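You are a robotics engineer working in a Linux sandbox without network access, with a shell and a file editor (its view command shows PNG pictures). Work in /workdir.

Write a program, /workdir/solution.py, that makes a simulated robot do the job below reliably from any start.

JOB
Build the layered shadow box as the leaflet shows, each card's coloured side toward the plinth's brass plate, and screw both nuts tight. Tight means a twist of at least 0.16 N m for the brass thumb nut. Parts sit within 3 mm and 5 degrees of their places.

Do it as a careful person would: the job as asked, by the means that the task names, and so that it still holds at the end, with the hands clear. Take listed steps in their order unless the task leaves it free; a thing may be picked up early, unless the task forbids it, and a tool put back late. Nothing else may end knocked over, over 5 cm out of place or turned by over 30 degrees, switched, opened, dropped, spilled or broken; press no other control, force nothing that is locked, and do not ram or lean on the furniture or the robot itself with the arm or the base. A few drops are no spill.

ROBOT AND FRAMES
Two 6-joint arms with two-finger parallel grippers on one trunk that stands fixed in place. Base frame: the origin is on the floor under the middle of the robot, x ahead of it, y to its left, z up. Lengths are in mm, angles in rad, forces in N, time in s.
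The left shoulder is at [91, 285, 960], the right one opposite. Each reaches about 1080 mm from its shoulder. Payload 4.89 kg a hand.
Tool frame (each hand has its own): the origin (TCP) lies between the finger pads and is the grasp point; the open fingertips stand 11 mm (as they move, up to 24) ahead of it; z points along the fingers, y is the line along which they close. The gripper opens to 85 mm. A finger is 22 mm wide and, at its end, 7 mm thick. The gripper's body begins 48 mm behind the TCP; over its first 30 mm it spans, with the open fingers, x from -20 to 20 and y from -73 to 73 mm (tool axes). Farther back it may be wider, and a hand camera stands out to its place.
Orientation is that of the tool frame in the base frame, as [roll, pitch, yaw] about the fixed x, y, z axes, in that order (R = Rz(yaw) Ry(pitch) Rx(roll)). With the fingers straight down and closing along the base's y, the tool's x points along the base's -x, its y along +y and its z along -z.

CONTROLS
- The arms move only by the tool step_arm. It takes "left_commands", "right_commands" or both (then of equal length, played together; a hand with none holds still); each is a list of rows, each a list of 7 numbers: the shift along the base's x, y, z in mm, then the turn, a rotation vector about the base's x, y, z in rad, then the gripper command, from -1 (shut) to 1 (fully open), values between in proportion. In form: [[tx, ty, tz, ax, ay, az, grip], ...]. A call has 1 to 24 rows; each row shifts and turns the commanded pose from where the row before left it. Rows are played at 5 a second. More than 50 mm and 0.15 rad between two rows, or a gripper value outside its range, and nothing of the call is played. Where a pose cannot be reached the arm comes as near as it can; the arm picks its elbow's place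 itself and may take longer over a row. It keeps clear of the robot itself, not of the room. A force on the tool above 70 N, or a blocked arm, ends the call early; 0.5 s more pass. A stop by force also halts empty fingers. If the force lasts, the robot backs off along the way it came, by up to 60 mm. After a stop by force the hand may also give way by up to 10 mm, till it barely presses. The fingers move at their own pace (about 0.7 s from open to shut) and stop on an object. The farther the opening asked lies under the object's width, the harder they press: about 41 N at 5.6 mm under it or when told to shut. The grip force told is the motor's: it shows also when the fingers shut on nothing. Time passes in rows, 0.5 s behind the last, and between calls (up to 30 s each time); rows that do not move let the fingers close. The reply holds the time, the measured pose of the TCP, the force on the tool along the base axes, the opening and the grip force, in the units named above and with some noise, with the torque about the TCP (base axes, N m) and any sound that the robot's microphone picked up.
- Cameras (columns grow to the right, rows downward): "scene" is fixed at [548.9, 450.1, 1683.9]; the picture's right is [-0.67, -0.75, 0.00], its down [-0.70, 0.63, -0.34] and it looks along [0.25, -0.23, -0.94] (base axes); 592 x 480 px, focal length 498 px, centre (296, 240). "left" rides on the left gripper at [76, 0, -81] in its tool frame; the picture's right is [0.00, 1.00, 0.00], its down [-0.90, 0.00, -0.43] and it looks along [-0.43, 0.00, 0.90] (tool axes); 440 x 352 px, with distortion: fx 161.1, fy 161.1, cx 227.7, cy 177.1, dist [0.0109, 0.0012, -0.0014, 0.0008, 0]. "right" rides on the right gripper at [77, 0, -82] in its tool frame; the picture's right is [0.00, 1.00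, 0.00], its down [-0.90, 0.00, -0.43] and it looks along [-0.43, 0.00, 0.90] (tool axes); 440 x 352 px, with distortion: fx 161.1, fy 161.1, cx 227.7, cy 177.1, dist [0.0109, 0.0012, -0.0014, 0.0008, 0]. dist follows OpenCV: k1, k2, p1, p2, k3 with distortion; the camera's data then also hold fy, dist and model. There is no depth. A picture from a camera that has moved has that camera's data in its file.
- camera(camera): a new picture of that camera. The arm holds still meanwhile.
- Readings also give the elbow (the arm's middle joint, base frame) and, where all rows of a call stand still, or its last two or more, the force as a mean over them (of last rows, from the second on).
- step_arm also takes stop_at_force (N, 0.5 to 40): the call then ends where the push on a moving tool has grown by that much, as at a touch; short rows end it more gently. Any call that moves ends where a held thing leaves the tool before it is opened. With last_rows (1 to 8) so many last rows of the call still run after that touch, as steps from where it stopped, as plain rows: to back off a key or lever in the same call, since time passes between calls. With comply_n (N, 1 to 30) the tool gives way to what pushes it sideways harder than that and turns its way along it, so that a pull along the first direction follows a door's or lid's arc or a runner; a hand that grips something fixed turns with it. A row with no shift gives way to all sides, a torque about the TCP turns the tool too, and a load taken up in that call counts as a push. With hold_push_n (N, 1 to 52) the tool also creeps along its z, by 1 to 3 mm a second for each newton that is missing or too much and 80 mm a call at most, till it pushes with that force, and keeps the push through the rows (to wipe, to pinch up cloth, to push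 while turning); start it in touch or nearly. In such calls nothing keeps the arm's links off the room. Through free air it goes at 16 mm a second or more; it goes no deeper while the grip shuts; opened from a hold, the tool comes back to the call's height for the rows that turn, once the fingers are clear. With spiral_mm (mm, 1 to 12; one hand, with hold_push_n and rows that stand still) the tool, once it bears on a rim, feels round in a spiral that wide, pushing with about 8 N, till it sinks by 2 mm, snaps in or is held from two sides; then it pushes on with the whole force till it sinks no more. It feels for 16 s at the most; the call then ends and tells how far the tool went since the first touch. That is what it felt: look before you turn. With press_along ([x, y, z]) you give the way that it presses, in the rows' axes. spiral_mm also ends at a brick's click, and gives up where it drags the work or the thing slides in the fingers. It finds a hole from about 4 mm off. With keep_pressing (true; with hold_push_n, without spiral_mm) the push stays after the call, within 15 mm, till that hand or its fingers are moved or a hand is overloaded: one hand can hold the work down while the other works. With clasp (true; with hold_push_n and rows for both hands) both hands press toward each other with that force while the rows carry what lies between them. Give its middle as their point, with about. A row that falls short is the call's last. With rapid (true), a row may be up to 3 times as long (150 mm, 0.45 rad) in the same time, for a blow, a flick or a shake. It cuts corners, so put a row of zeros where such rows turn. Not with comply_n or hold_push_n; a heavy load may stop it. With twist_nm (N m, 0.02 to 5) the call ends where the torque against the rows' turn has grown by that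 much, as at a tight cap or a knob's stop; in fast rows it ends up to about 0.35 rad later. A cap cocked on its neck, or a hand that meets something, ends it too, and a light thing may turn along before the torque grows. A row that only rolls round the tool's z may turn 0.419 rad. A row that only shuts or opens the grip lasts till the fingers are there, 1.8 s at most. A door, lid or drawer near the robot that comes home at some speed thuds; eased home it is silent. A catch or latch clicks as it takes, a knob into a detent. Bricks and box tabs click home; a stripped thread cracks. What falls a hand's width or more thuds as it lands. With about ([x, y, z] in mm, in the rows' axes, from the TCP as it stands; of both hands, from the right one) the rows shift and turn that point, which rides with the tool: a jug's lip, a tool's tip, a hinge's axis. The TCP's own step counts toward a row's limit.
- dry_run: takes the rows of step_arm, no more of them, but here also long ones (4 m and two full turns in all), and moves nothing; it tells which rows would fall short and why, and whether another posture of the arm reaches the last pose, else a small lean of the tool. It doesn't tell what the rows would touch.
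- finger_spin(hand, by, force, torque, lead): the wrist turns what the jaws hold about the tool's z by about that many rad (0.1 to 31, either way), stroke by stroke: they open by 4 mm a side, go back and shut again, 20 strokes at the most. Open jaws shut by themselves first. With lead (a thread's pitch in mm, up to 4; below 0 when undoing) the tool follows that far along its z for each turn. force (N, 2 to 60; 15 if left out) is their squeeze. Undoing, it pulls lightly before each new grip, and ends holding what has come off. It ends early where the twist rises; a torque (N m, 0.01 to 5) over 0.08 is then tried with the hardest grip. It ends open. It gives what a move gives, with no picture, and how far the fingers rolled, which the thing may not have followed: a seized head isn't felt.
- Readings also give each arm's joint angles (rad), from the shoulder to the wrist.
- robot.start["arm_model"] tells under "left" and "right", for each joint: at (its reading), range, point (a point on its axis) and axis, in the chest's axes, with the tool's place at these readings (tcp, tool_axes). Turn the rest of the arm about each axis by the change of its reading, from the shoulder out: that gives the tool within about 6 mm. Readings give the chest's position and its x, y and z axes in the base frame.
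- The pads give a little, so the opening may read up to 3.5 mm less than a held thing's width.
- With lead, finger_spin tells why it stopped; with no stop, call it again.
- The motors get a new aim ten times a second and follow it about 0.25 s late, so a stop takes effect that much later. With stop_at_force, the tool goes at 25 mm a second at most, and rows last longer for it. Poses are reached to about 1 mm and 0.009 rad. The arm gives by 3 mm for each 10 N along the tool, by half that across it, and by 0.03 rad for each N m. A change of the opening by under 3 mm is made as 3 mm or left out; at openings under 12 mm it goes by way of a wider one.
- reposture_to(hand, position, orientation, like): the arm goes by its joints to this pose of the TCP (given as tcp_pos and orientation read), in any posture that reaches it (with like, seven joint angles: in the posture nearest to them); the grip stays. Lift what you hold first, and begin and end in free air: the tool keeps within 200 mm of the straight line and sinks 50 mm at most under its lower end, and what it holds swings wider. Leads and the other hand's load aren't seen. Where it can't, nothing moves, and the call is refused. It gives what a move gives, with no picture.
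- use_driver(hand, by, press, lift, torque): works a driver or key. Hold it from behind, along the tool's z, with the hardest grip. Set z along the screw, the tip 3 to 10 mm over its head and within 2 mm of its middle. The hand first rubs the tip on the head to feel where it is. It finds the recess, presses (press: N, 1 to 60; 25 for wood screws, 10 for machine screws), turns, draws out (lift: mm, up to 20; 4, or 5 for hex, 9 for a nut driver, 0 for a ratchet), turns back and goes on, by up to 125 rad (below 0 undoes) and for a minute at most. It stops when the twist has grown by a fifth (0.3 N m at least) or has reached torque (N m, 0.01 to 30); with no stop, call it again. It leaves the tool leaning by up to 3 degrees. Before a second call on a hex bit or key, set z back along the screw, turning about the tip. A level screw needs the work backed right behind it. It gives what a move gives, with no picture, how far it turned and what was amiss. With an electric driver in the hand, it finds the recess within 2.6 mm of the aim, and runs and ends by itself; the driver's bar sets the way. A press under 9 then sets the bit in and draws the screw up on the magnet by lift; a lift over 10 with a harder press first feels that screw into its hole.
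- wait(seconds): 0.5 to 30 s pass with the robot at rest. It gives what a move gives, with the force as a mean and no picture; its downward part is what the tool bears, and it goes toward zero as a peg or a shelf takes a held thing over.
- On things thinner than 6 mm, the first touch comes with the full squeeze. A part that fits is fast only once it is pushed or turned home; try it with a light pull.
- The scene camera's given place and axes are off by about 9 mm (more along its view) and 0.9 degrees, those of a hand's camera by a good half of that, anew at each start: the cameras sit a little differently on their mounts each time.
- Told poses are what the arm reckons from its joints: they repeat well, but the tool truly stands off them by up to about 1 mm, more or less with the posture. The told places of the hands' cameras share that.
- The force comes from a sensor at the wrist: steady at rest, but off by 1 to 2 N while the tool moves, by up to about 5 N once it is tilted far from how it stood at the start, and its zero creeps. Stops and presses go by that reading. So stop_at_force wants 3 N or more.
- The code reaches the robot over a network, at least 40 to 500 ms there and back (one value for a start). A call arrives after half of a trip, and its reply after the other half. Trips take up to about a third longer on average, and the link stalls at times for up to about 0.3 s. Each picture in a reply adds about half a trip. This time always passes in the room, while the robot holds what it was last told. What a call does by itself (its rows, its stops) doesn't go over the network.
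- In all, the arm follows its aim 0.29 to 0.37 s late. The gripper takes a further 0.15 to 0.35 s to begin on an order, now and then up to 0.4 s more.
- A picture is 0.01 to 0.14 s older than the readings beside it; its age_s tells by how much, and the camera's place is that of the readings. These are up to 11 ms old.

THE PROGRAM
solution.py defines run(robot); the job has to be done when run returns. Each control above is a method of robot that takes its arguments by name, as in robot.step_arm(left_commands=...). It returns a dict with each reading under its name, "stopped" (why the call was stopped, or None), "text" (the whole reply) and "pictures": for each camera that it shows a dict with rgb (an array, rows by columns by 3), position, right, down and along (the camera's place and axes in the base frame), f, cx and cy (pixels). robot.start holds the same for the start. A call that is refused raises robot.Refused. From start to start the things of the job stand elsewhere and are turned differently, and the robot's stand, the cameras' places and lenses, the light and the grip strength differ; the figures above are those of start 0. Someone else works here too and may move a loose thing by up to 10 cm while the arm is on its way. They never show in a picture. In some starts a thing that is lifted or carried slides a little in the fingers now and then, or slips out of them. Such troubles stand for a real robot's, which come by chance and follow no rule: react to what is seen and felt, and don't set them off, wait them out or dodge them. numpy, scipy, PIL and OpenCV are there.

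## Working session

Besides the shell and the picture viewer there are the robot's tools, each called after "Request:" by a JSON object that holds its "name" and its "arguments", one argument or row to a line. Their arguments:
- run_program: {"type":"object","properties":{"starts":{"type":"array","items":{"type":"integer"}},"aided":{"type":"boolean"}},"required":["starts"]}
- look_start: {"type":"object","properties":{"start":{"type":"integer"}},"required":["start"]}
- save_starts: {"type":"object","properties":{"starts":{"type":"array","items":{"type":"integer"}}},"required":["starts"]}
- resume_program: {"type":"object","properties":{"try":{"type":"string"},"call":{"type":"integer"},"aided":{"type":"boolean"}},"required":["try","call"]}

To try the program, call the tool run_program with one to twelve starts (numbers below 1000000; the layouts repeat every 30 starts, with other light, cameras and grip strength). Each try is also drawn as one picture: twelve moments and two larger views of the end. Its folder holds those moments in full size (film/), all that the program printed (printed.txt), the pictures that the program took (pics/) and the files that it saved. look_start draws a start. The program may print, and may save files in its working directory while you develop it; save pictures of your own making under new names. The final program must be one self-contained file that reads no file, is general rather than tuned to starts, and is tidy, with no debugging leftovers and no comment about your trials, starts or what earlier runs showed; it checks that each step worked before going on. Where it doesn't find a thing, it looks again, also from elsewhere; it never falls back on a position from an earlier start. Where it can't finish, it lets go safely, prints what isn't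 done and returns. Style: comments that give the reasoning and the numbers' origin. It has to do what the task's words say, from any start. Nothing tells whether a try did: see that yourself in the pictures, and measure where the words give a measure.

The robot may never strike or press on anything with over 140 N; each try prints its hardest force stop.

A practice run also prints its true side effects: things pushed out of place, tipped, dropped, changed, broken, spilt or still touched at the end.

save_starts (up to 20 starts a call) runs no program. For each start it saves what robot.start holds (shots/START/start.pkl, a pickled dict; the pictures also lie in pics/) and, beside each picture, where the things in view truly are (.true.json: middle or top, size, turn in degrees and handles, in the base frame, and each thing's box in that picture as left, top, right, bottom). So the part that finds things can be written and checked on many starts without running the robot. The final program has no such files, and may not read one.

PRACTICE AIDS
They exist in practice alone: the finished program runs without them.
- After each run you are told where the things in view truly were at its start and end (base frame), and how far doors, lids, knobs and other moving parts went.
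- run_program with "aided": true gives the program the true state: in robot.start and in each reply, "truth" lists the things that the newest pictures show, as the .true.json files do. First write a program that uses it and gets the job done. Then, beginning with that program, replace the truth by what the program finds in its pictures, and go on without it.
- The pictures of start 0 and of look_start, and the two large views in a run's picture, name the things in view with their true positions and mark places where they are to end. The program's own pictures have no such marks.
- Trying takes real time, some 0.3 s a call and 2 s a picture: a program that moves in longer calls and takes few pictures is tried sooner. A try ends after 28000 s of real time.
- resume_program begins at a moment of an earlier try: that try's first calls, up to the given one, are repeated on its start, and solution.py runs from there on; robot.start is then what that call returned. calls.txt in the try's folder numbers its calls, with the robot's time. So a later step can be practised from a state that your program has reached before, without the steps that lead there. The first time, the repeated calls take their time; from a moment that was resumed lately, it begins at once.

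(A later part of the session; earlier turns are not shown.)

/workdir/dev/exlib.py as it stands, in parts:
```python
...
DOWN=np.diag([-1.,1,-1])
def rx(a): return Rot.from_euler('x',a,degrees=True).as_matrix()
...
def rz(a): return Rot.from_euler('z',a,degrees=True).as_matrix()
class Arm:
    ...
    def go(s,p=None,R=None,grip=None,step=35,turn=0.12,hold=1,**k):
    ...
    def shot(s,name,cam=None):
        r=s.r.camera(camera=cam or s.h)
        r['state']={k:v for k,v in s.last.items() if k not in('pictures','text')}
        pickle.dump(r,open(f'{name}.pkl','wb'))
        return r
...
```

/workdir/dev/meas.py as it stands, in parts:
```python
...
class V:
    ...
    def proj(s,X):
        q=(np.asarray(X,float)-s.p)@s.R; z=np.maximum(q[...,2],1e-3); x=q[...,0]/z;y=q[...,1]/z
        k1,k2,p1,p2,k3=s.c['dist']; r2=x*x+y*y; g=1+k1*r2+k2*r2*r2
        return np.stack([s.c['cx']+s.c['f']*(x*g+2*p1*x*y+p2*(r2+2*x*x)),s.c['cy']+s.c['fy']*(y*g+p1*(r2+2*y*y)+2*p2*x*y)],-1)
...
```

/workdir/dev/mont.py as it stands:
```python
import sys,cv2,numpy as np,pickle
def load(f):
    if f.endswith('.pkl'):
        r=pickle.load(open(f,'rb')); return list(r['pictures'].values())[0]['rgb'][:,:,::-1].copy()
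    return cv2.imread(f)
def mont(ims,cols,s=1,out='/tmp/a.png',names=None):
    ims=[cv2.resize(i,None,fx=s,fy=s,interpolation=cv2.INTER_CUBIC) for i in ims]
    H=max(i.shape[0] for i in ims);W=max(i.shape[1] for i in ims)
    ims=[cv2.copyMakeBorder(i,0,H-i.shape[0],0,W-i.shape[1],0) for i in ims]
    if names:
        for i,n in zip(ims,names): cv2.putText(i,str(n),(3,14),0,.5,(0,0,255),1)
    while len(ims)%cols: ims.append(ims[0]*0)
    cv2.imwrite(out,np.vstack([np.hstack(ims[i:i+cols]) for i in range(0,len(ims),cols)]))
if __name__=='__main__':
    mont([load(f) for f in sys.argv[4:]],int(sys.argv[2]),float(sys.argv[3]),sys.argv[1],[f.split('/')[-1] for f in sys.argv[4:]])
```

View /tmp/a.png

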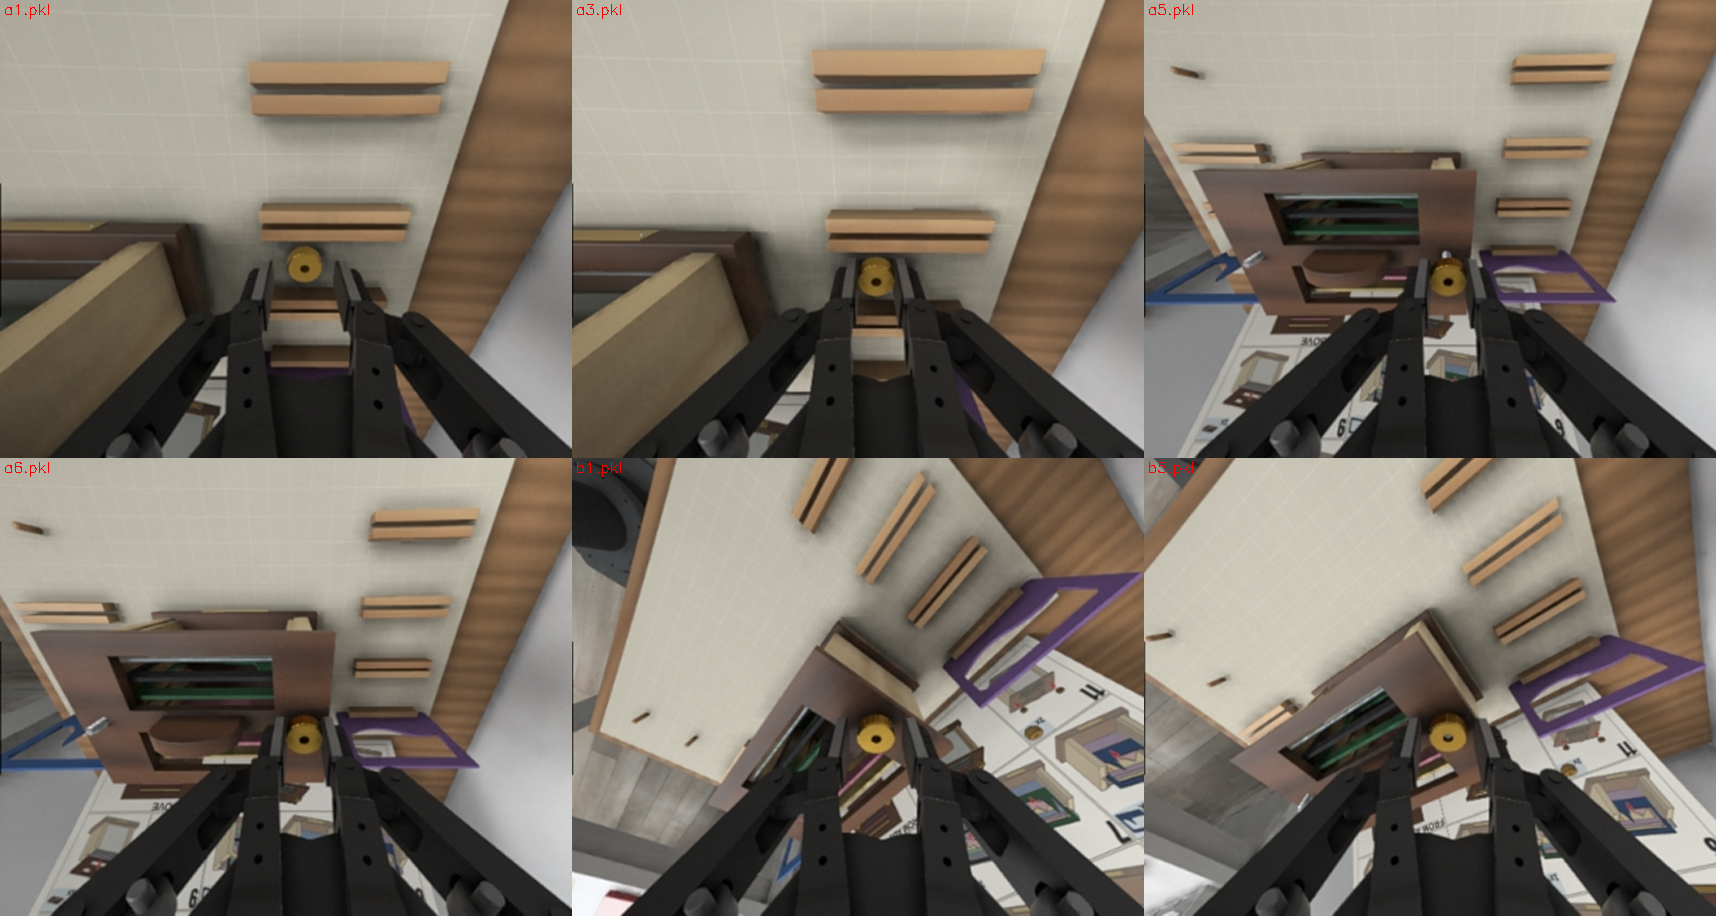

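```bash
cd /workdir
cd runs/006_start0; python3 - <<'E'
import sys; sys.path.insert(0,'../../dev')
from mont import *
n=['w659b','yellowa','yellowb','pinkb','blackb','panea','paneb','roofb']
mont([load(f+'.pkl')[60:290,120:350] for f in n],4,1.8,names=n)
E
```

```text
(no output)
```

View /tmp/a.png

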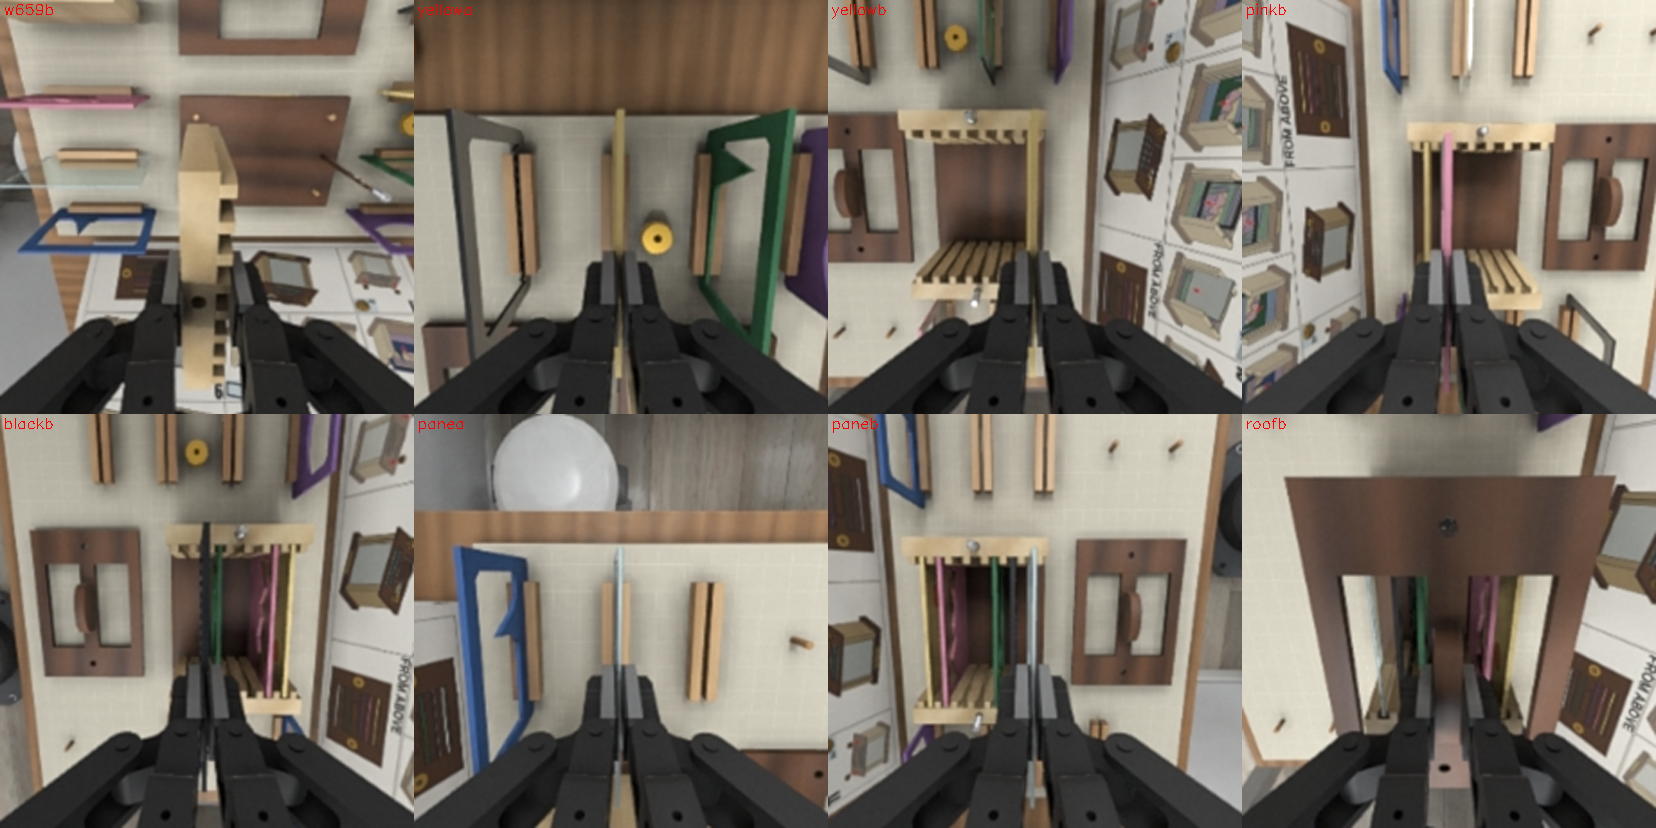

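```bash
cd /workdir; cat > dev/ex6.py <<'E'
def run(robot):
    Rr=Arm(robot,'right'); Rr.go([480,-250,1050])
    L=Arm(robot,'left')
    n=min([t for t in robot.start['truth'] if 'nut' in t['name']],key=lambda t:-t['tilt']); c=np.array(n['centre']); print(n)
    L.go([650,350,1000],DOWN)
    R=rx(40)@DOWN
    L.go(c+[0,-60,150],R); L.shot('a0')
    L.go(c+[20,-10,50],R); L.shot('a1')
    L.go(c+[55,-10,60],rx(50)@DOWN); L.shot('a2')
    L.go(c+[0,-60,150],R)
    R=rx(35)@rz(-90)@DOWN
    L.go(c+[0,-100,130],R); L.shot('a3')
    L.go(c+[0,-50,50],R); L.shot('a4')
    L.go(c+[0,-100,130],R); 
    R=rx(35)@rz(90)@DOWN
    L.go(c+[0,-100,150],rx(35)@DOWN);L.go(c+[0,-60,130],R); L.go(c+[0,0,80],R); L.shot('a5')
E
cat dev/exlib.py dev/ex6.py > solution.py
```

```text
(no output)
```

Request:
{"name": "run_program", "arguments": {
  "starts": [18],
  "aided": true
}}

```text
start 18: the program ran to its end; ended at 27 s after 18 calls; force stops 0; side effects: none; picture: runs/009_start18/film.png
truly, at the start (base frame, mm): weighted plinth middle [870.0, 242.0, 820.0], turned -176.0 degrees; grooved side wall middle [719.0, 73.0, 799.0], turned 180.0 degrees; grooved side wall middle [659.0, 73.0, 799.0], turned 0.0 degrees; yellow sky card middle [790.0, 437.0, 799.0], turned -90.0 degrees; pink mountain card middle [795.0, 73.0, 799.0], turned -90.0 degrees; purple hill card middle [930.0, 437.0, 799.0], turned -90.0 degrees; blue sail card middle [930.0, 73.0, 799.0], turned -90.0 degrees; green tree card middle [860.0, 437.0, 799.0], turned -90.0 degrees; black grass card middle [720.0, 437.0, 799.0], turned -90.0 degrees; clear pane middle [862.0, 73.0, 799.0], turned -90.0 degrees; crested roof middle [694.0, 255.0, 768.0], turned -90.0 degrees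; brass thumb nut middle [626.0, 524.0, 752.0], turned 1.0 degrees; brass thumb nut middle [678.0, 480.0, 756.0], turned -142.0 degrees
truly, at the end (base frame, mm): weighted plinth middle [870.0, 242.0, 820.0], turned -176.0 degrees; grooved side wall middle [719.0, 73.0, 799.0], turned 180.0 degrees; grooved side wall middle [659.0, 73.0, 799.0], turned 0.0 degrees; yellow sky card middle [790.0, 437.0, 799.0], turned -90.0 degrees; pink mountain card middle [795.0, 73.0, 799.0], turned -90.0 degrees; purple hill card middle [930.0, 437.0, 799.0], turned -90.0 degrees; blue sail card middle [930.0, 73.0, 799.0], turned -90.0 degrees; green tree card middle [860.0, 437.0, 799.0], turned -90.0 degrees; black grass card middle [720.0, 437.0, 799.0], turned -90.0 degrees; clear pane middle [862.0, 73.0, 799.0], turned -90.0 degrees; crested roof middle [694.0, 255.0, 768.0], turned -90.0 degrees; brass thumb nut middle [626.0, 524.0, 752.0], turned 1.0 degrees; brass thumb nut middle [678.0, 480.0, 756.0], turned -142.0 degrees; cream project board middle [790.0, 255.0, 754.0], turned -90.0 degrees
{'name': 'brass thumb nut', 'centre': [626.0, 524.0, 752.0], 'size': [24.0, 24.0, 15.0], 'yaw': 1.0, 'tilt': 90, 'foot_top_z': [735.0, 769.0]}
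```

```bash
cd /workdir/runs/009_start18; python3 - <<'E'
import sys; sys.path.insert(0,'../../dev')
from mont import *
from meas import V
ims=[]
for f in ['a0','a1','a2','a3','a4','a5']:
    v=V(f+'.pkl'); u=v.proj(np.array([626,524,752.])).astype(int)
    ims.append(cv2.copyMakeBorder(load(f+'.pkl'),50,50,50,50,0)[u[1]+15:u[1]+85,u[0]+15:u[0]+85])
v=V('../008_start0/a3.pkl'); ims.append(load('../008_start0/a3.pkl')[180:250,200:270]);ims.append(load('../008_start0/b5.pkl')[180:250,200:270])
mont(ims,4,5)
E
```

```text
(no output)
```

View /tmp/a.png

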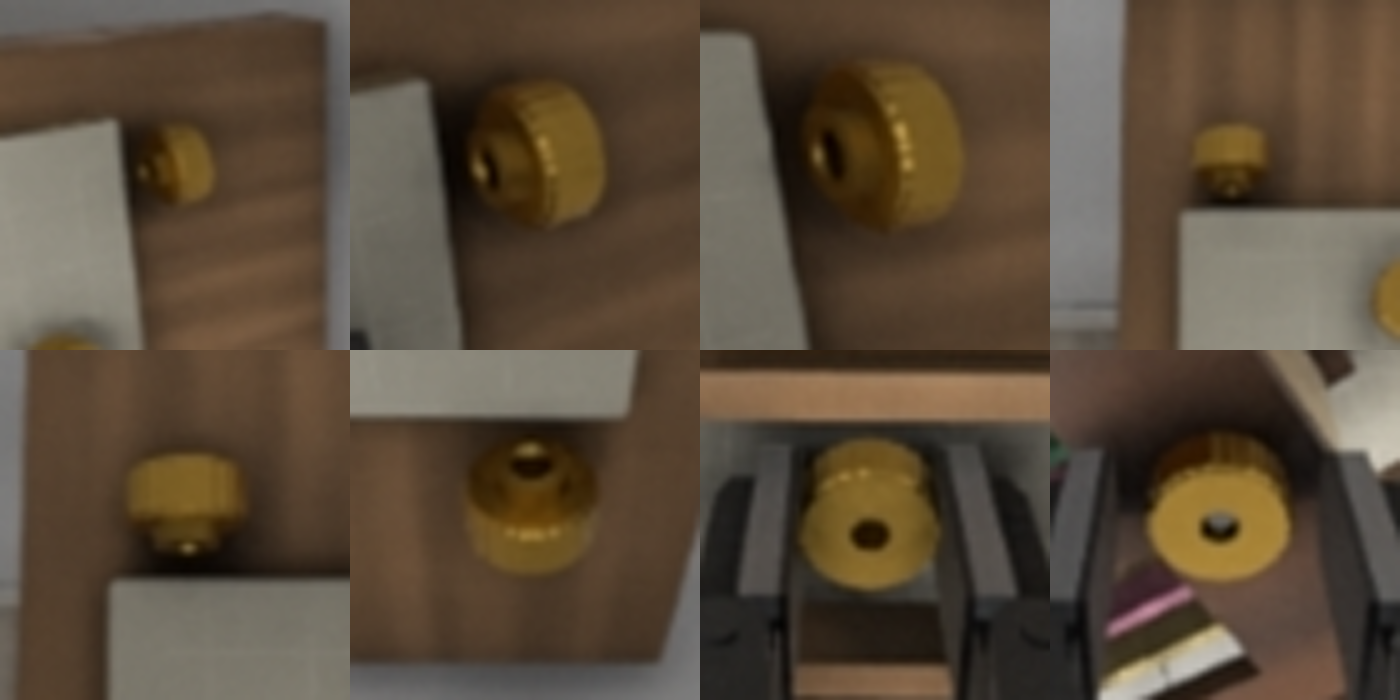

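```bash
cd /workdir; ls; ls dev runs; cat dev/exlib.py
```

```text
dev
pics
runs
shots
solution.py
start0
dev:
ex1.py
ex2.py
ex3.py
ex4.py
ex5.py
ex6.py
exlib.py
geo.py
meas.py
mont.py
r1.py

runs:
003_start1
004_start0
005_start0
006_start0
007_start0
008_start0
009_start18
import numpy as np, cv2, pickle, time
from scipy.spatial.transform import Rotation as Rot
np.set_printoptions(precision=2,suppress=True)
DOWN=np.diag([-1.,1,-1])
def rx(a): return Rot.from_euler('x',a,degrees=True).as_matrix()
def ry(a): return Rot.from_euler('y',a,degrees=True).as_matrix()
def rz(a): return Rot.from_euler('z',a,degrees=True).as_matrix()
class Arm:
    def __init__(s,robot,hand):
        s.r=robot;s.h=hand;s.last=robot.start;s.grip=1.0;s.n=0;s.sync()
    def sync(s): s.cp=s.p;s.cR=s.R
    @property
    def p(s): return np.array(s.last[s.h+'_tcp_pos'])
    @property
    def R(s): return Rot.from_euler('xyz',s.last[s.h+'_orientation']).as_matrix()
    @property
    def F(s): return np.array(s.last[s.h+'_ft_force'])
    def err(s): return s.p-s.cp, np.degrees(Rot.from_matrix(s.R@s.cR.T).as_rotvec())
    def rows(s,rows,**k):
        s.last=s.r.step_arm(**{s.h+'_commands':rows},**k);return s.last
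    def go(s,p=None,R=None,grip=None,step=35,turn=0.12,hold=1,**k):
        if grip is not None: s.grip=grip
        d=np.zeros(3) if p is None else np.array(p,float)-s.cp
        w=np.zeros(3) if R is None else Rot.from_matrix(R@s.cR.T).as_rotvec()
        n=max(1,int(np.ceil(max(np.linalg.norm(d)/step,np.linalg.norm(w)/turn))))
        rows=[[*map(float,d/n),*map(float,w/n),s.grip]]*n+[[0,0,0,0,0,0,s.grip]]*hold
        s.cp=s.cp+d; s.cR=Rot.from_rotvec(w).as_matrix()@s.cR
        while rows:
            s.rows(rows[:24],**k);rows=rows[24:]
            if s.last['stopped']: print('STOP',s.last['stopped']);s.sync();break
        return s.last
    def shot(s,name,cam=None):
        r=s.r.camera(camera=cam or s.h)
        r['state']={k:v for k,v in s.last.items() if k not in('pictures','text')}
        pickle.dump(r,open(f'{name}.pkl','wb'))
        return r
    def show(s,tag=''):
        e=s.err(); print(tag,'t',s.last['t'],'p',s.p,'e',e[0],e[1],'F',s.F,'T',s.last[s.h+'_wrist_torque'],'op',s.last[s.h+'_opening'],s.last[s.h+'_finger_force'],'q',s.last[s.h+'_joint angles'])
```

```bash
cd /workdir; cat dev/ex3.py; cat dev/ex5.py; cat dev/meas.py; cat dev/geo.py; cat dev/mont.py
```

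```text
def G(w): return w/42.5-1
def run(robot):
    Rr=Arm(robot,'right'); Rr.go([480,-250,1050])
    L=Arm(robot,'left')
    def fine(p,R):
        L.go(p,R)
        for i in range(2):
            e=L.p-np.array(p); w=Rot.from_matrix(L.R@R.T).as_rotvec()
            if np.linalg.norm(e)<.5 and np.linalg.norm(w)<.004: break
            L.sync(); L.go(p,R)
    def tr(name):
        r=robot.camera(camera='scene')
        print('   truth',[(t['centre'],t['yaw'],t['tilt']) for t in r['truth']['things'] if name in t['name']] if isinstance(r['truth'],dict) else [(t['centre'],t['yaw'],t['tilt']) for t in r['truth'] if name in t['name']])
    def down(dz,f=8,step=5):
        r=L.go(L.cp+[0,0,-dz],step=step,stop_at_force=f); L.show('down'); 
        s=[l for l in r['text'].split('\n') if 'sound' in l or 'heard' in l]
        if s: print(s)
        return r
    # walls: TCP 4 below the top
    for (x,yaw0,yaw1,y) in ((659,90,180,None),(719,-90,0,None)):
        pass
    for x,a0,a1,y in ((659,-90,0,188),(719,-90,0,322)):
        L.go([x,73,950],rz(a0)@DOWN,grip=G(36)); fine([x,73,880],rz(a0)@DOWN); L.go([x,73,850]); L.go(grip=-1,hold=0); L.show('gripped'); L.shot(f'w{x}a')
        L.go([x,73,1000]); L.show('lifted'); L.go([855,y,1005],rz(a1)@DOWN); fine([855,y,996],rz(a1)@DOWN); L.show('over'); L.shot(f'w{x}b')
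        down(20); down(80); down(30,15,2); tr('wall'); L.go(grip=G(36),hold=0); L.go(L.cp+[0,0,90]); tr('wall')
    cards=[('yellow',790,437),('pink',795,73),('purple',930,437),('blue',930,73),('green',860,437),('black',720,437),('pane',862,73)]
    for k,(n,x,y) in enumerate(cards):
        tilt=(15 if y>255 else -30 if n=='blue' else -15); off=(-10 if y>255 else 25 if n=='blue' else 0)
        R=rx(tilt)@rz(-90 if y>255 else 90)@DOWN; z=R[:,2]
        tip=np.array([x,y+off,849-(10 if abs(tilt)<20 else 8)]); p=tip-24*z
        L.go([820,255,980],R,grip=G(20)); L.go(p+[-20,0,70]); fine(p+[0,0,30],R); fine(p,R); L.go(grip=-1,hold=0); L.show('gripped '+n); L.shot(n+'a')
        L.go(p+[0,0,25]); L.show('lifted'); L.go(p+[-40,0,115]);  L.go(p+[-70,0,155]); L.show('lifted')
        q=p+np.array([897-14*k-x,255-y,871+4-749])
        L.go(q+[-20,0,25]); fine(q+[0,0,8],R); fine(q,R); L.show('over'); L.shot(n+'b')
        down(25,6); down(66,6); tr(n); L.go(grip=G(14),hold=0); L.go(L.cp+[0,0,50]); tr(n)
    R=rz(-90)@DOWN
    L.go([694,255,950],R,grip=G(30)); fine([694,255,830],R); L.go([694,255,787]); L.go(grip=-1,hold=0); L.show('gripped roof'); L.shot('roofa')
    L.go([694,255,950]); L.go([855,255,950]); fine([855,255,933],R); L.shot('roofb'); down(35,15,2); tr('roof'); L.go(grip=G(30),hold=0); L.go(L.cp+[0,0,60]); tr('roof')
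def G(w): return w/42.5-1
def extra(r): return [r['stopped']]+[l for l in r['text'].split('\n') if not l.startswith(('left_','right_','chest'))]+[k for k in r if not k.startswith(('left_','right_','chest'))]
def run(robot):
    Rr=Arm(robot,'right'); L=Arm(robot,'left')
    def fine(p,R):
        L.go(p,R)
        for i in range(2):
            e=L.p-np.array(p); w=Rot.from_matrix(L.R@R.T).as_rotvec()
            if np.linalg.norm(e)<.5 and np.linalg.norm(w)<.004: break
            L.sync(); L.go(p,R)
    def tr(name):
        r=robot.camera(camera='left')
        print('   truth',[(t['centre'],t['yaw'],t['tilt']) for t in r['truth'] if name in t['name']])
    L.grip=G(40)
    L.go([780,330,980],DOWN); L.go([800,410,900]); L.go([822,418,830]); L.shot('a0'); fine([822,419.5,790],DOWN); L.shot('a1'); fine([822,420,775],DOWN); L.shot('a2')
    L.go(grip=-1,hold=0); L.show('gripped'); L.shot('a3'); L.go([822,415,900]); L.go([822,390,960]); tr('nut'); L.shot('a4')
    L.go([855,325,950]); fine([855,325,921],DOWN); L.shot('a5'); tr('nut')
    for k in range(12):
        L.go(L.cp+[0,0,-1],hold=2); L.show('dn')
        if L.F[2]>3: break
    tr('nut'); L.shot('a6')
    for k in range(6):
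        r=L.last=robot.finger_spin(hand='left',by=[3,6.28,20,31,31,31][k],force=15,torque=0.22,lead=1.0); L.sync(); L.show('spin'); print(extra(r)); tr('nut'); L.shot(f'b{k}')
import numpy as np, cv2, pickle, sys
from scipy.spatial.transform import Rotation as Rot
from scipy.optimize import least_squares
from scipy.ndimage import map_coordinates
np.set_printoptions(precision=2,suppress=True,linewidth=150)
class V:
    def __init__(s,f):
        r=pickle.load(open(f,'rb')); c=list(r['pictures'].values())[0]; s.c=c; s.name=f
        s.im=c['rgb'].astype(np.float32); s.p0=np.array(c['position']); 
        M=np.array([c['right'],c['down'],c['along']]).T; u,_,vt=np.linalg.svd(M); s.R0=u@vt
        s.set(np.zeros(6))
    def set(s,d,e=np.zeros(3)):
        s.p=s.p0+s.R0@d[:3]+e; s.R=s.R0@Rot.from_rotvec(np.radians(d[3:])).as_matrix()
    def proj(s,X):
        q=(np.asarray(X,float)-s.p)@s.R; z=np.maximum(q[...,2],1e-3); x=q[...,0]/z;y=q[...,1]/z
        k1,k2,p1,p2,k3=s.c['dist']; r2=x*x+y*y; g=1+k1*r2+k2*r2*r2
        return np.stack([s.c['cx']+s.c['f']*(x*g+2*p1*x*y+p2*(r2+2*x*x)),s.c['cy']+s.c['fy']*(y*g+p1*(r2+2*y*y)+2*p2*x*y)],-1)
    def samp(s,uv):
        return np.stack([map_coordinates(s.im[...,k],[uv[...,1],uv[...,0]],order=3,cval=0) for k in range(3)],-1)
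    def rect(s,o,a,b,w,h,res,grid=10):
        gx,gy=np.meshgrid(np.arange(-w,w,res),np.arange(-h,h,res))
        X=np.array(o,float)+gx[...,None]*np.array(a)+gy[...,None]*np.array(b)
        im=np.clip(s.samp(s.proj(X)),0,255).astype(np.uint8)[...,::-1].copy()
        for g in range(-int(w//grid)*grid,int(w)+1,grid):
            for gg in range(-int(h//grid)*grid,int(h)+1,grid):
                cv2.drawMarker(im,(round((g+w)/res),round((gg+h)/res)),(0,0,255) if g and gg else (255,0,0),cv2.MARKER_CROSS,5,1)
        return im
def rectedges(c,hx,hy,z):
    P=[np.array([c[0]+sx*hx,c[1]+sy*hy,z]) for sx,sy in((-1,-1),(1,-1),(1,1),(-1,1))]
    return [(P[i],P[(i+1)%4]) for i in range(4)]
def model(q):
    E=[]
    E+=rectedges((855,255),62,88,749+q[0])
    E+=rectedges((694,255),62,88,749+q[1])
    E+=rectedges((790,255),180,255,749)
    a=rectedges((719,73),10,56,850); E+=[a[1]]; E+=[(np.array([729,y,850]),np.array([718,y,850])) for y in(17,129)]
    a=rectedges((659,73),10,56,850); E+=[a[3]]; E+=[(np.array([649,y,850]),np.array([660,y,850])) for y in(17,129)]
    return E
def pts(q):
    X=[];T=[]
    for a,b in model(q):
        n=max(3,int(np.linalg.norm(b-a)/5)) if np.linalg.norm(b-a)>20 else 6
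        n=min(n,24)
        for t in (np.arange(n)+1)/(n+1): X.append(a+t*(b-a));T.append((b-a)/np.linalg.norm(b-a))
    return np.array(X),np.array(T)
if __name__=='__main__':
    Vs=[V(f'runs/005_start0/v{i}.pkl') for i in range(17)]+[V(f'runs/004_start0/v{i}.pkl') for i in range(7,16)]
    x=np.r_[np.zeros(6),16,8.,np.zeros(3*len(Vs))]
    def setx(x):
        for i,v in enumerate(Vs): v.set(x[:6],x[8+3*i:11+3*i])
    for it,rng in enumerate([10,8,6,4,3,2,2,1.5,1.5]):
        setx(x); X,T=pts(x[6:8]); M=[]
        for v in Vs:
            u=v.proj(X); t=v.proj(X+T*.5)-u; t/=np.linalg.norm(t,axis=1)[:,None]+1e-9; n=np.c_[-t[:,1],t[:,0]]
            ok=(u[:,0]>12)&(u[:,0]<428)&(u[:,1]>12)&(u[:,1]<205)&(((X-v.p)@v.R)[:,2]>20)
            s=np.arange(-rng-1,rng+1.01,.25); idx=np.where(ok)[0]
            pr=v.samp(u[idx,None]+s[None,:,None]*n[idx,None]); g=np.linalg.norm(pr[:,4:]-pr[:,:-4],axis=2); s=s[2:-2]
            k=g.argmax(1); good=(k>0)&(k<len(s)-1)&(g.max(1)>15); k=np.clip(k,1,len(s)-2); r=np.arange(len(k))
            a,b,c=g[r,k-1],g[r,k],g[r,k+1]; off=s[k]+.25*.5*(a-c)/(a-2*b+c-1e-9)
            M.append((idx[good],(u[idx]+off[:,None]*n[idx])[good],n[idx][good]))
        def res(x):
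            setx(x); X,_=pts(x[6:8])
            return np.concatenate([((v.proj(X[i])-u)*n).sum(1) for v,(i,u,n) in zip(Vs,M)]+[x[8:]*(1 if it>4 else 10)])
        o=least_squares(res,x,loss='cauchy',f_scale=rng/5,max_nfev=10); x=o.x; print(rng,x[:8],np.median(abs(o.fun)),len(o.fun))
    print(x[8:].reshape(-1,3).T)
    setx(x); pickle.dump({v.name:(v.p,v.R) for v in Vs},open('/tmp/cal0.pkl','wb'))
import numpy as np, json, pickle, cv2
def cam(path):
    c=json.load(open(path.replace('.png','.json')))
    return c
def ray(c,u,v):
    d=np.array(c['right'])*(u-c['cx'])/c['f']+np.array(c['down'])*(v-c['cy'])/c['f']+np.array(c['along'])
    return np.array(c['position']),d/np.linalg.norm(d)
def onz(c,u,v,z):
    o,d=ray(c,u,v); return o+d*(z-o[2])/d[2]
def tri(obs):
    A=np.zeros((3,3));b=np.zeros(3)
    for c,u,v in obs:
        o,d=ray(c,u,v);M=np.eye(3)-np.outer(d,d);A+=M;b+=M@o
    return np.linalg.solve(A,b)
import sys,cv2,numpy as np,pickle
def load(f):
    if f.endswith('.pkl'):
        r=pickle.load(open(f,'rb')); return list(r['pictures'].values())[0]['rgb'][:,:,::-1].copy()
    return cv2.imread(f)
def mont(ims,cols,s=1,out='/tmp/a.png',names=None):
    ims=[cv2.resize(i,None,fx=s,fy=s,interpolation=cv2.INTER_CUBIC) for i in ims]
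    H=max(i.shape[0] for i in ims);W=max(i.shape[1] for i in ims)
    ims=[cv2.copyMakeBorder(i,0,H-i.shape[0],0,W-i.shape[1],0) for i in ims]
    if names:
        for i,n in zip(ims,names): cv2.putText(i,str(n),(3,14),0,.5,(0,0,255),1)
    while len(ims)%cols: ims.append(ims[0]*0)
    cv2.imwrite(out,np.vstack([np.hstack(ims[i:i+cols]) for i in range(0,len(ims),cols)]))
if __name__=='__main__':
    mont([load(f) for f in sys.argv[4:]],int(sys.argv[2]),float(sys.argv[3]),sys.argv[1],[f.split('/')[-1] for f in sys.argv[4:]])
```

View /workdir/start0/pics/000_scene.png

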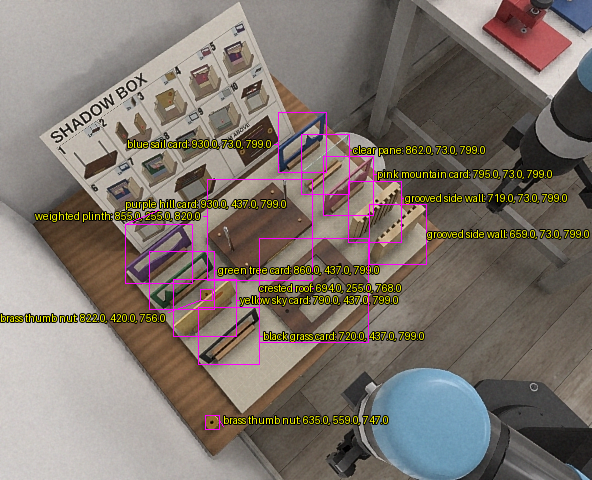

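```bash
cd /workdir; cat dev/ex4.py | head -30; cat shots/0/pics/*scene*.true.json | head -c 3500; python3 - <<'E'
import pickle
s=pickle.load(open('shots/0/start.pkl','rb'))
print(s.keys()); print(s['arm_model'])
E
```

```text
def G(w): return w/42.5-1
def look(c,t,up=(0,0,1)):
    a=np.array(t,float)-c;a/=np.linalg.norm(a); r=np.cross(a,up); r/=np.linalg.norm(r); r=-r; d=np.cross(a,r)
    C=np.array([r,d,a]).T; M=np.array([[0,1,0],[-.902,0,-.431],[-.431,0,.902]]).T
    R=C@M.T; return np.array(c)-R@np.array([76,0,-81]),R
def run(robot):
    Rr=Arm(robot,'right'); L=Arm(robot,'left')
    def fine(p,R):
        L.go(p,R)
        for i in range(2):
            e=L.p-np.array(p); w=Rot.from_matrix(L.R@R.T).as_rotvec()
            if np.linalg.norm(e)<.5 and np.linalg.norm(w)<.004: break
            L.sync(); L.go(p,R)
    Rr.go([480,-250,1050])
    x=659;a0=-90;a1=0;y=188
    L.go([x,73,950],rz(a0)@DOWN,grip=G(36)); fine([x,73,880],rz(a0)@DOWN); L.go([x,73,850]); L.go(grip=-1,hold=0)
    L.go([x,73,1000]); L.go([750,150,1080],DOWN)
    p,R=look(np.array([600,-50,1000.]),[750,150,1000]); print(p); Rr.go(p,R); Rr.show('R'); Rr.shot('a0')
    L.go([700,100,1080],rx(-50)@DOWN); Rr.shot('a1'); L.shot('a2')
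    L.go([750,150,1080],DOWN)
    L.go([855,y,1005],rz(a1)@DOWN); fine([855,y,996],rz(a1)@DOWN); L.show('over'); Rr.shot('a3')
    L.go([855,y,977],step=5)
    for ax in (0,1):
      for s in (1,-1):
        for k in (1,2,3):
            p=np.array([855,y,977.]); p[ax]+=s*k; L.go(p,hold=2); L.show(f'side{ax} {s*k}')
        L.go([855,y,977],hold=2)
    for k in range(8):
        L.go(L.cp+[0,0,-1],hold=2); L.show('dn')
    Rr.shot('a4')
{"time_s": 0.0, "things": [{"name": "weighted plinth", "centre": [855.0, 255.0, 820.0], "size": [176.0, 124.0, 141.0], "yaw": -90.0, "tilt": 0, "foot_top_z": [749.0, 890.0], "box": [207, 179, 312, 280]}, {"name": "grooved side wall", "centre": [719.0, 73.0, 799.0], "size": [20.0, 112.0, 101.0], "yaw": 180.0, "tilt": 0, "foot_top_z": [749.0, 850.0], "box": [348, 181, 401, 242]}, {"name": "grooved side wall", "centre": [659.0, 73.0, 799.0], "size": [20.0, 112.0, 101.0], "yaw": 0.0, "tilt": 0, "foot_top_z": [749.0, 850.0], "box": [369, 204, 426, 264]}, {"name": "yellow sky card", "centre": [790.0, 437.0, 799.0], "size": [124.0, 3.0, 100.0], "yaw": -90.0, "tilt": 0, "foot_top_z": [749.0, 849.0], "box": [173, 279, 236, 336]}, {"name": "pink mountain card", "centre": [795.0, 73.0, 799.0], "size": [124.0, 3.0, 100.0], "yaw": -90.0, "tilt": 0, "foot_top_z": [749.0, 849.0], "box": [323, 156, 373, 215]}, {"name": "purple hill card", "centre": [930.0, 437.0, 799.0], "size": [124.0, 3.0, 100.0], "yaw": -90.0, "tilt": 0, "foot_top_z": [749.0, 849.0], "box": [125, 224, 192, 283]}, {"name": "blue sail card", "centre": [930.0, 73.0, 799.0], "size": [124.0, 3.0, 100.0], "yaw": -90.0, "tilt": 0, "foot_top_z": [749.0, 849.0], "box": [278, 112, 326, 172]}, {"name": "green tree card", "centre": [860.0, 437.0, 799.0], "size": [124.0, 3.0, 100.0], "yaw": -90.0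, "tilt": 0, "foot_top_z": [749.0, 849.0], "box": [149, 251, 214, 309]}, {"name": "black grass card", "centre": [720.0, 437.0, 799.0], "size": [124.0, 3.0, 100.0], "yaw": -90.0, "tilt": 0, "foot_top_z": [749.0, 849.0], "box": [198, 307, 259, 364]}, {"name": "clear pane", "centre": [862.0, 73.0, 799.0], "size": [124.0, 3.0, 100.0], "yaw": -90.0, "tilt": 0, "foot_top_z": [749.0, 849.0], "box": [301, 134, 349, 193]}, {"name": "crested roof", "centre": [694.0, 255.0, 768.0], "size": [176.0, 124.0, 38.0], "yaw": -90.0, "tilt": 0, "foot_top_z": [749.0, 787.0], "box": [259, 238, 368, 342]}, {"name": "brass thumb nut", "centre": [635.0, 559.0, 747.0], "size": [24.0, 24.0, 15.0], "yaw": 175.0, "tilt": 0, "foot_top_z": [740.0, 755.0], "box": [205, 415, 219, 429]}, {"name": "brass thumb nut", "centre": [822.0, 420.0, 756.0], "size": [24.0, 24.0, 15.0], "yaw": 10.0, "tilt": 0, "foot_top_z": [749.0, 764.0], "box": [200, 289, 212, 300]}]}dict_keys(['stopped', 'text', 't', 'left_tcp_pos', 'left_orientation', 'left_ft_force', 'left_wrist_torque', 'left_opening', 'left_finger_force', 'left_joint angles', 'left_elbow', 'right_tcp_pos', 'right_orientation', 'right_ft_force', 'right_wrist_torque', 'right_opening', 'right_finger_force', 'right_joint angles', 'right_elbow', 'chest position', 'chest axes', 'pictures', 'arm_model'])
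{'left': {'at': [-0.2234, -0.21747, 0.0, 2.01551, 1.79769, 1.5708, -0.2234], 'range': [[-2.96706, 2.96706], [-1.65806, 1.95477], [0.0, 0.0], [0.03491, 2.86234], [-1.15192, 4.76475], [-2.96706, 2.96706], [-3.05433, 3.05433]], 'point': [[60.0, 420.0, 0.0], [90.6, 285.4, 0.0], [90.6, 285.4, 0.0], [-27.9, 392.9, 415.0], [344.6, 477.5, 326.7], [372.7, 353.6, 326.7], [470.2, 375.8, 226.6]], 'axis': [[0.0, 0.0, -1.0], [-0.2216, 0.9751, 0.0], [0.0, 0.0, 0.0], [-0.2216, 0.9751, 0.0], [0.2216, -0.9751, 0.0], [0.9751, 0.2216, -0.0004], [0.0004, 0.0001, 1.0]], 'slides': [False, False, False, False, False, False, False], 'tcp': [470.1, 375.8, 84.6], 'tool_axes': [[-1.0, 0.0, 0.0004], [0.0, 1.0, -0.0001], [-0.0004, -0.0001, -1.0]]}, 'right': {'at': [0.47002, 0.35151, 0.0, 1.43745, 1.79001, 1.57097, 0.46984], 'range': [[-2.96706, 2.96706], [-1.65806, 1.95477], [0.0, 0.0], [0.03491, 2.86234], [-1.15192, 4.76475], [-2.96706, 2.96706], [-3.05433, 3.05433]], 'point': [[60.0, -420.0, 0.0], [-2.5, -297.0, 0.0], [-2.5, -297.0, 0.0], [187.3, -347.5, 399.0], [528.5, -174.2, 314.2], [471.0, -61.0, 314.2], [560.2, -15.6, 214.3]], 'axis': [[0.0, 0.0, 1.0], [-0.4529, 0.8916, 0.0], [0.0, 0.0, 0.0], [-0.4529, 0.8916, 0.0], [0.4529, -0.8916, 0.0], [-0.8916, -0.4529, -0.001], [0.001, 0.0003, -1.0]], 'slides': [False, False, False, False, False, False, False], 'tcp': [560.4, -15.6, 72.2], 'tool_axes': [[-1.0, -0.0002, -0.001], [-0.0002, 1.0, 0.0003], [0.001, 0.0003, -1.0]]}}
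```

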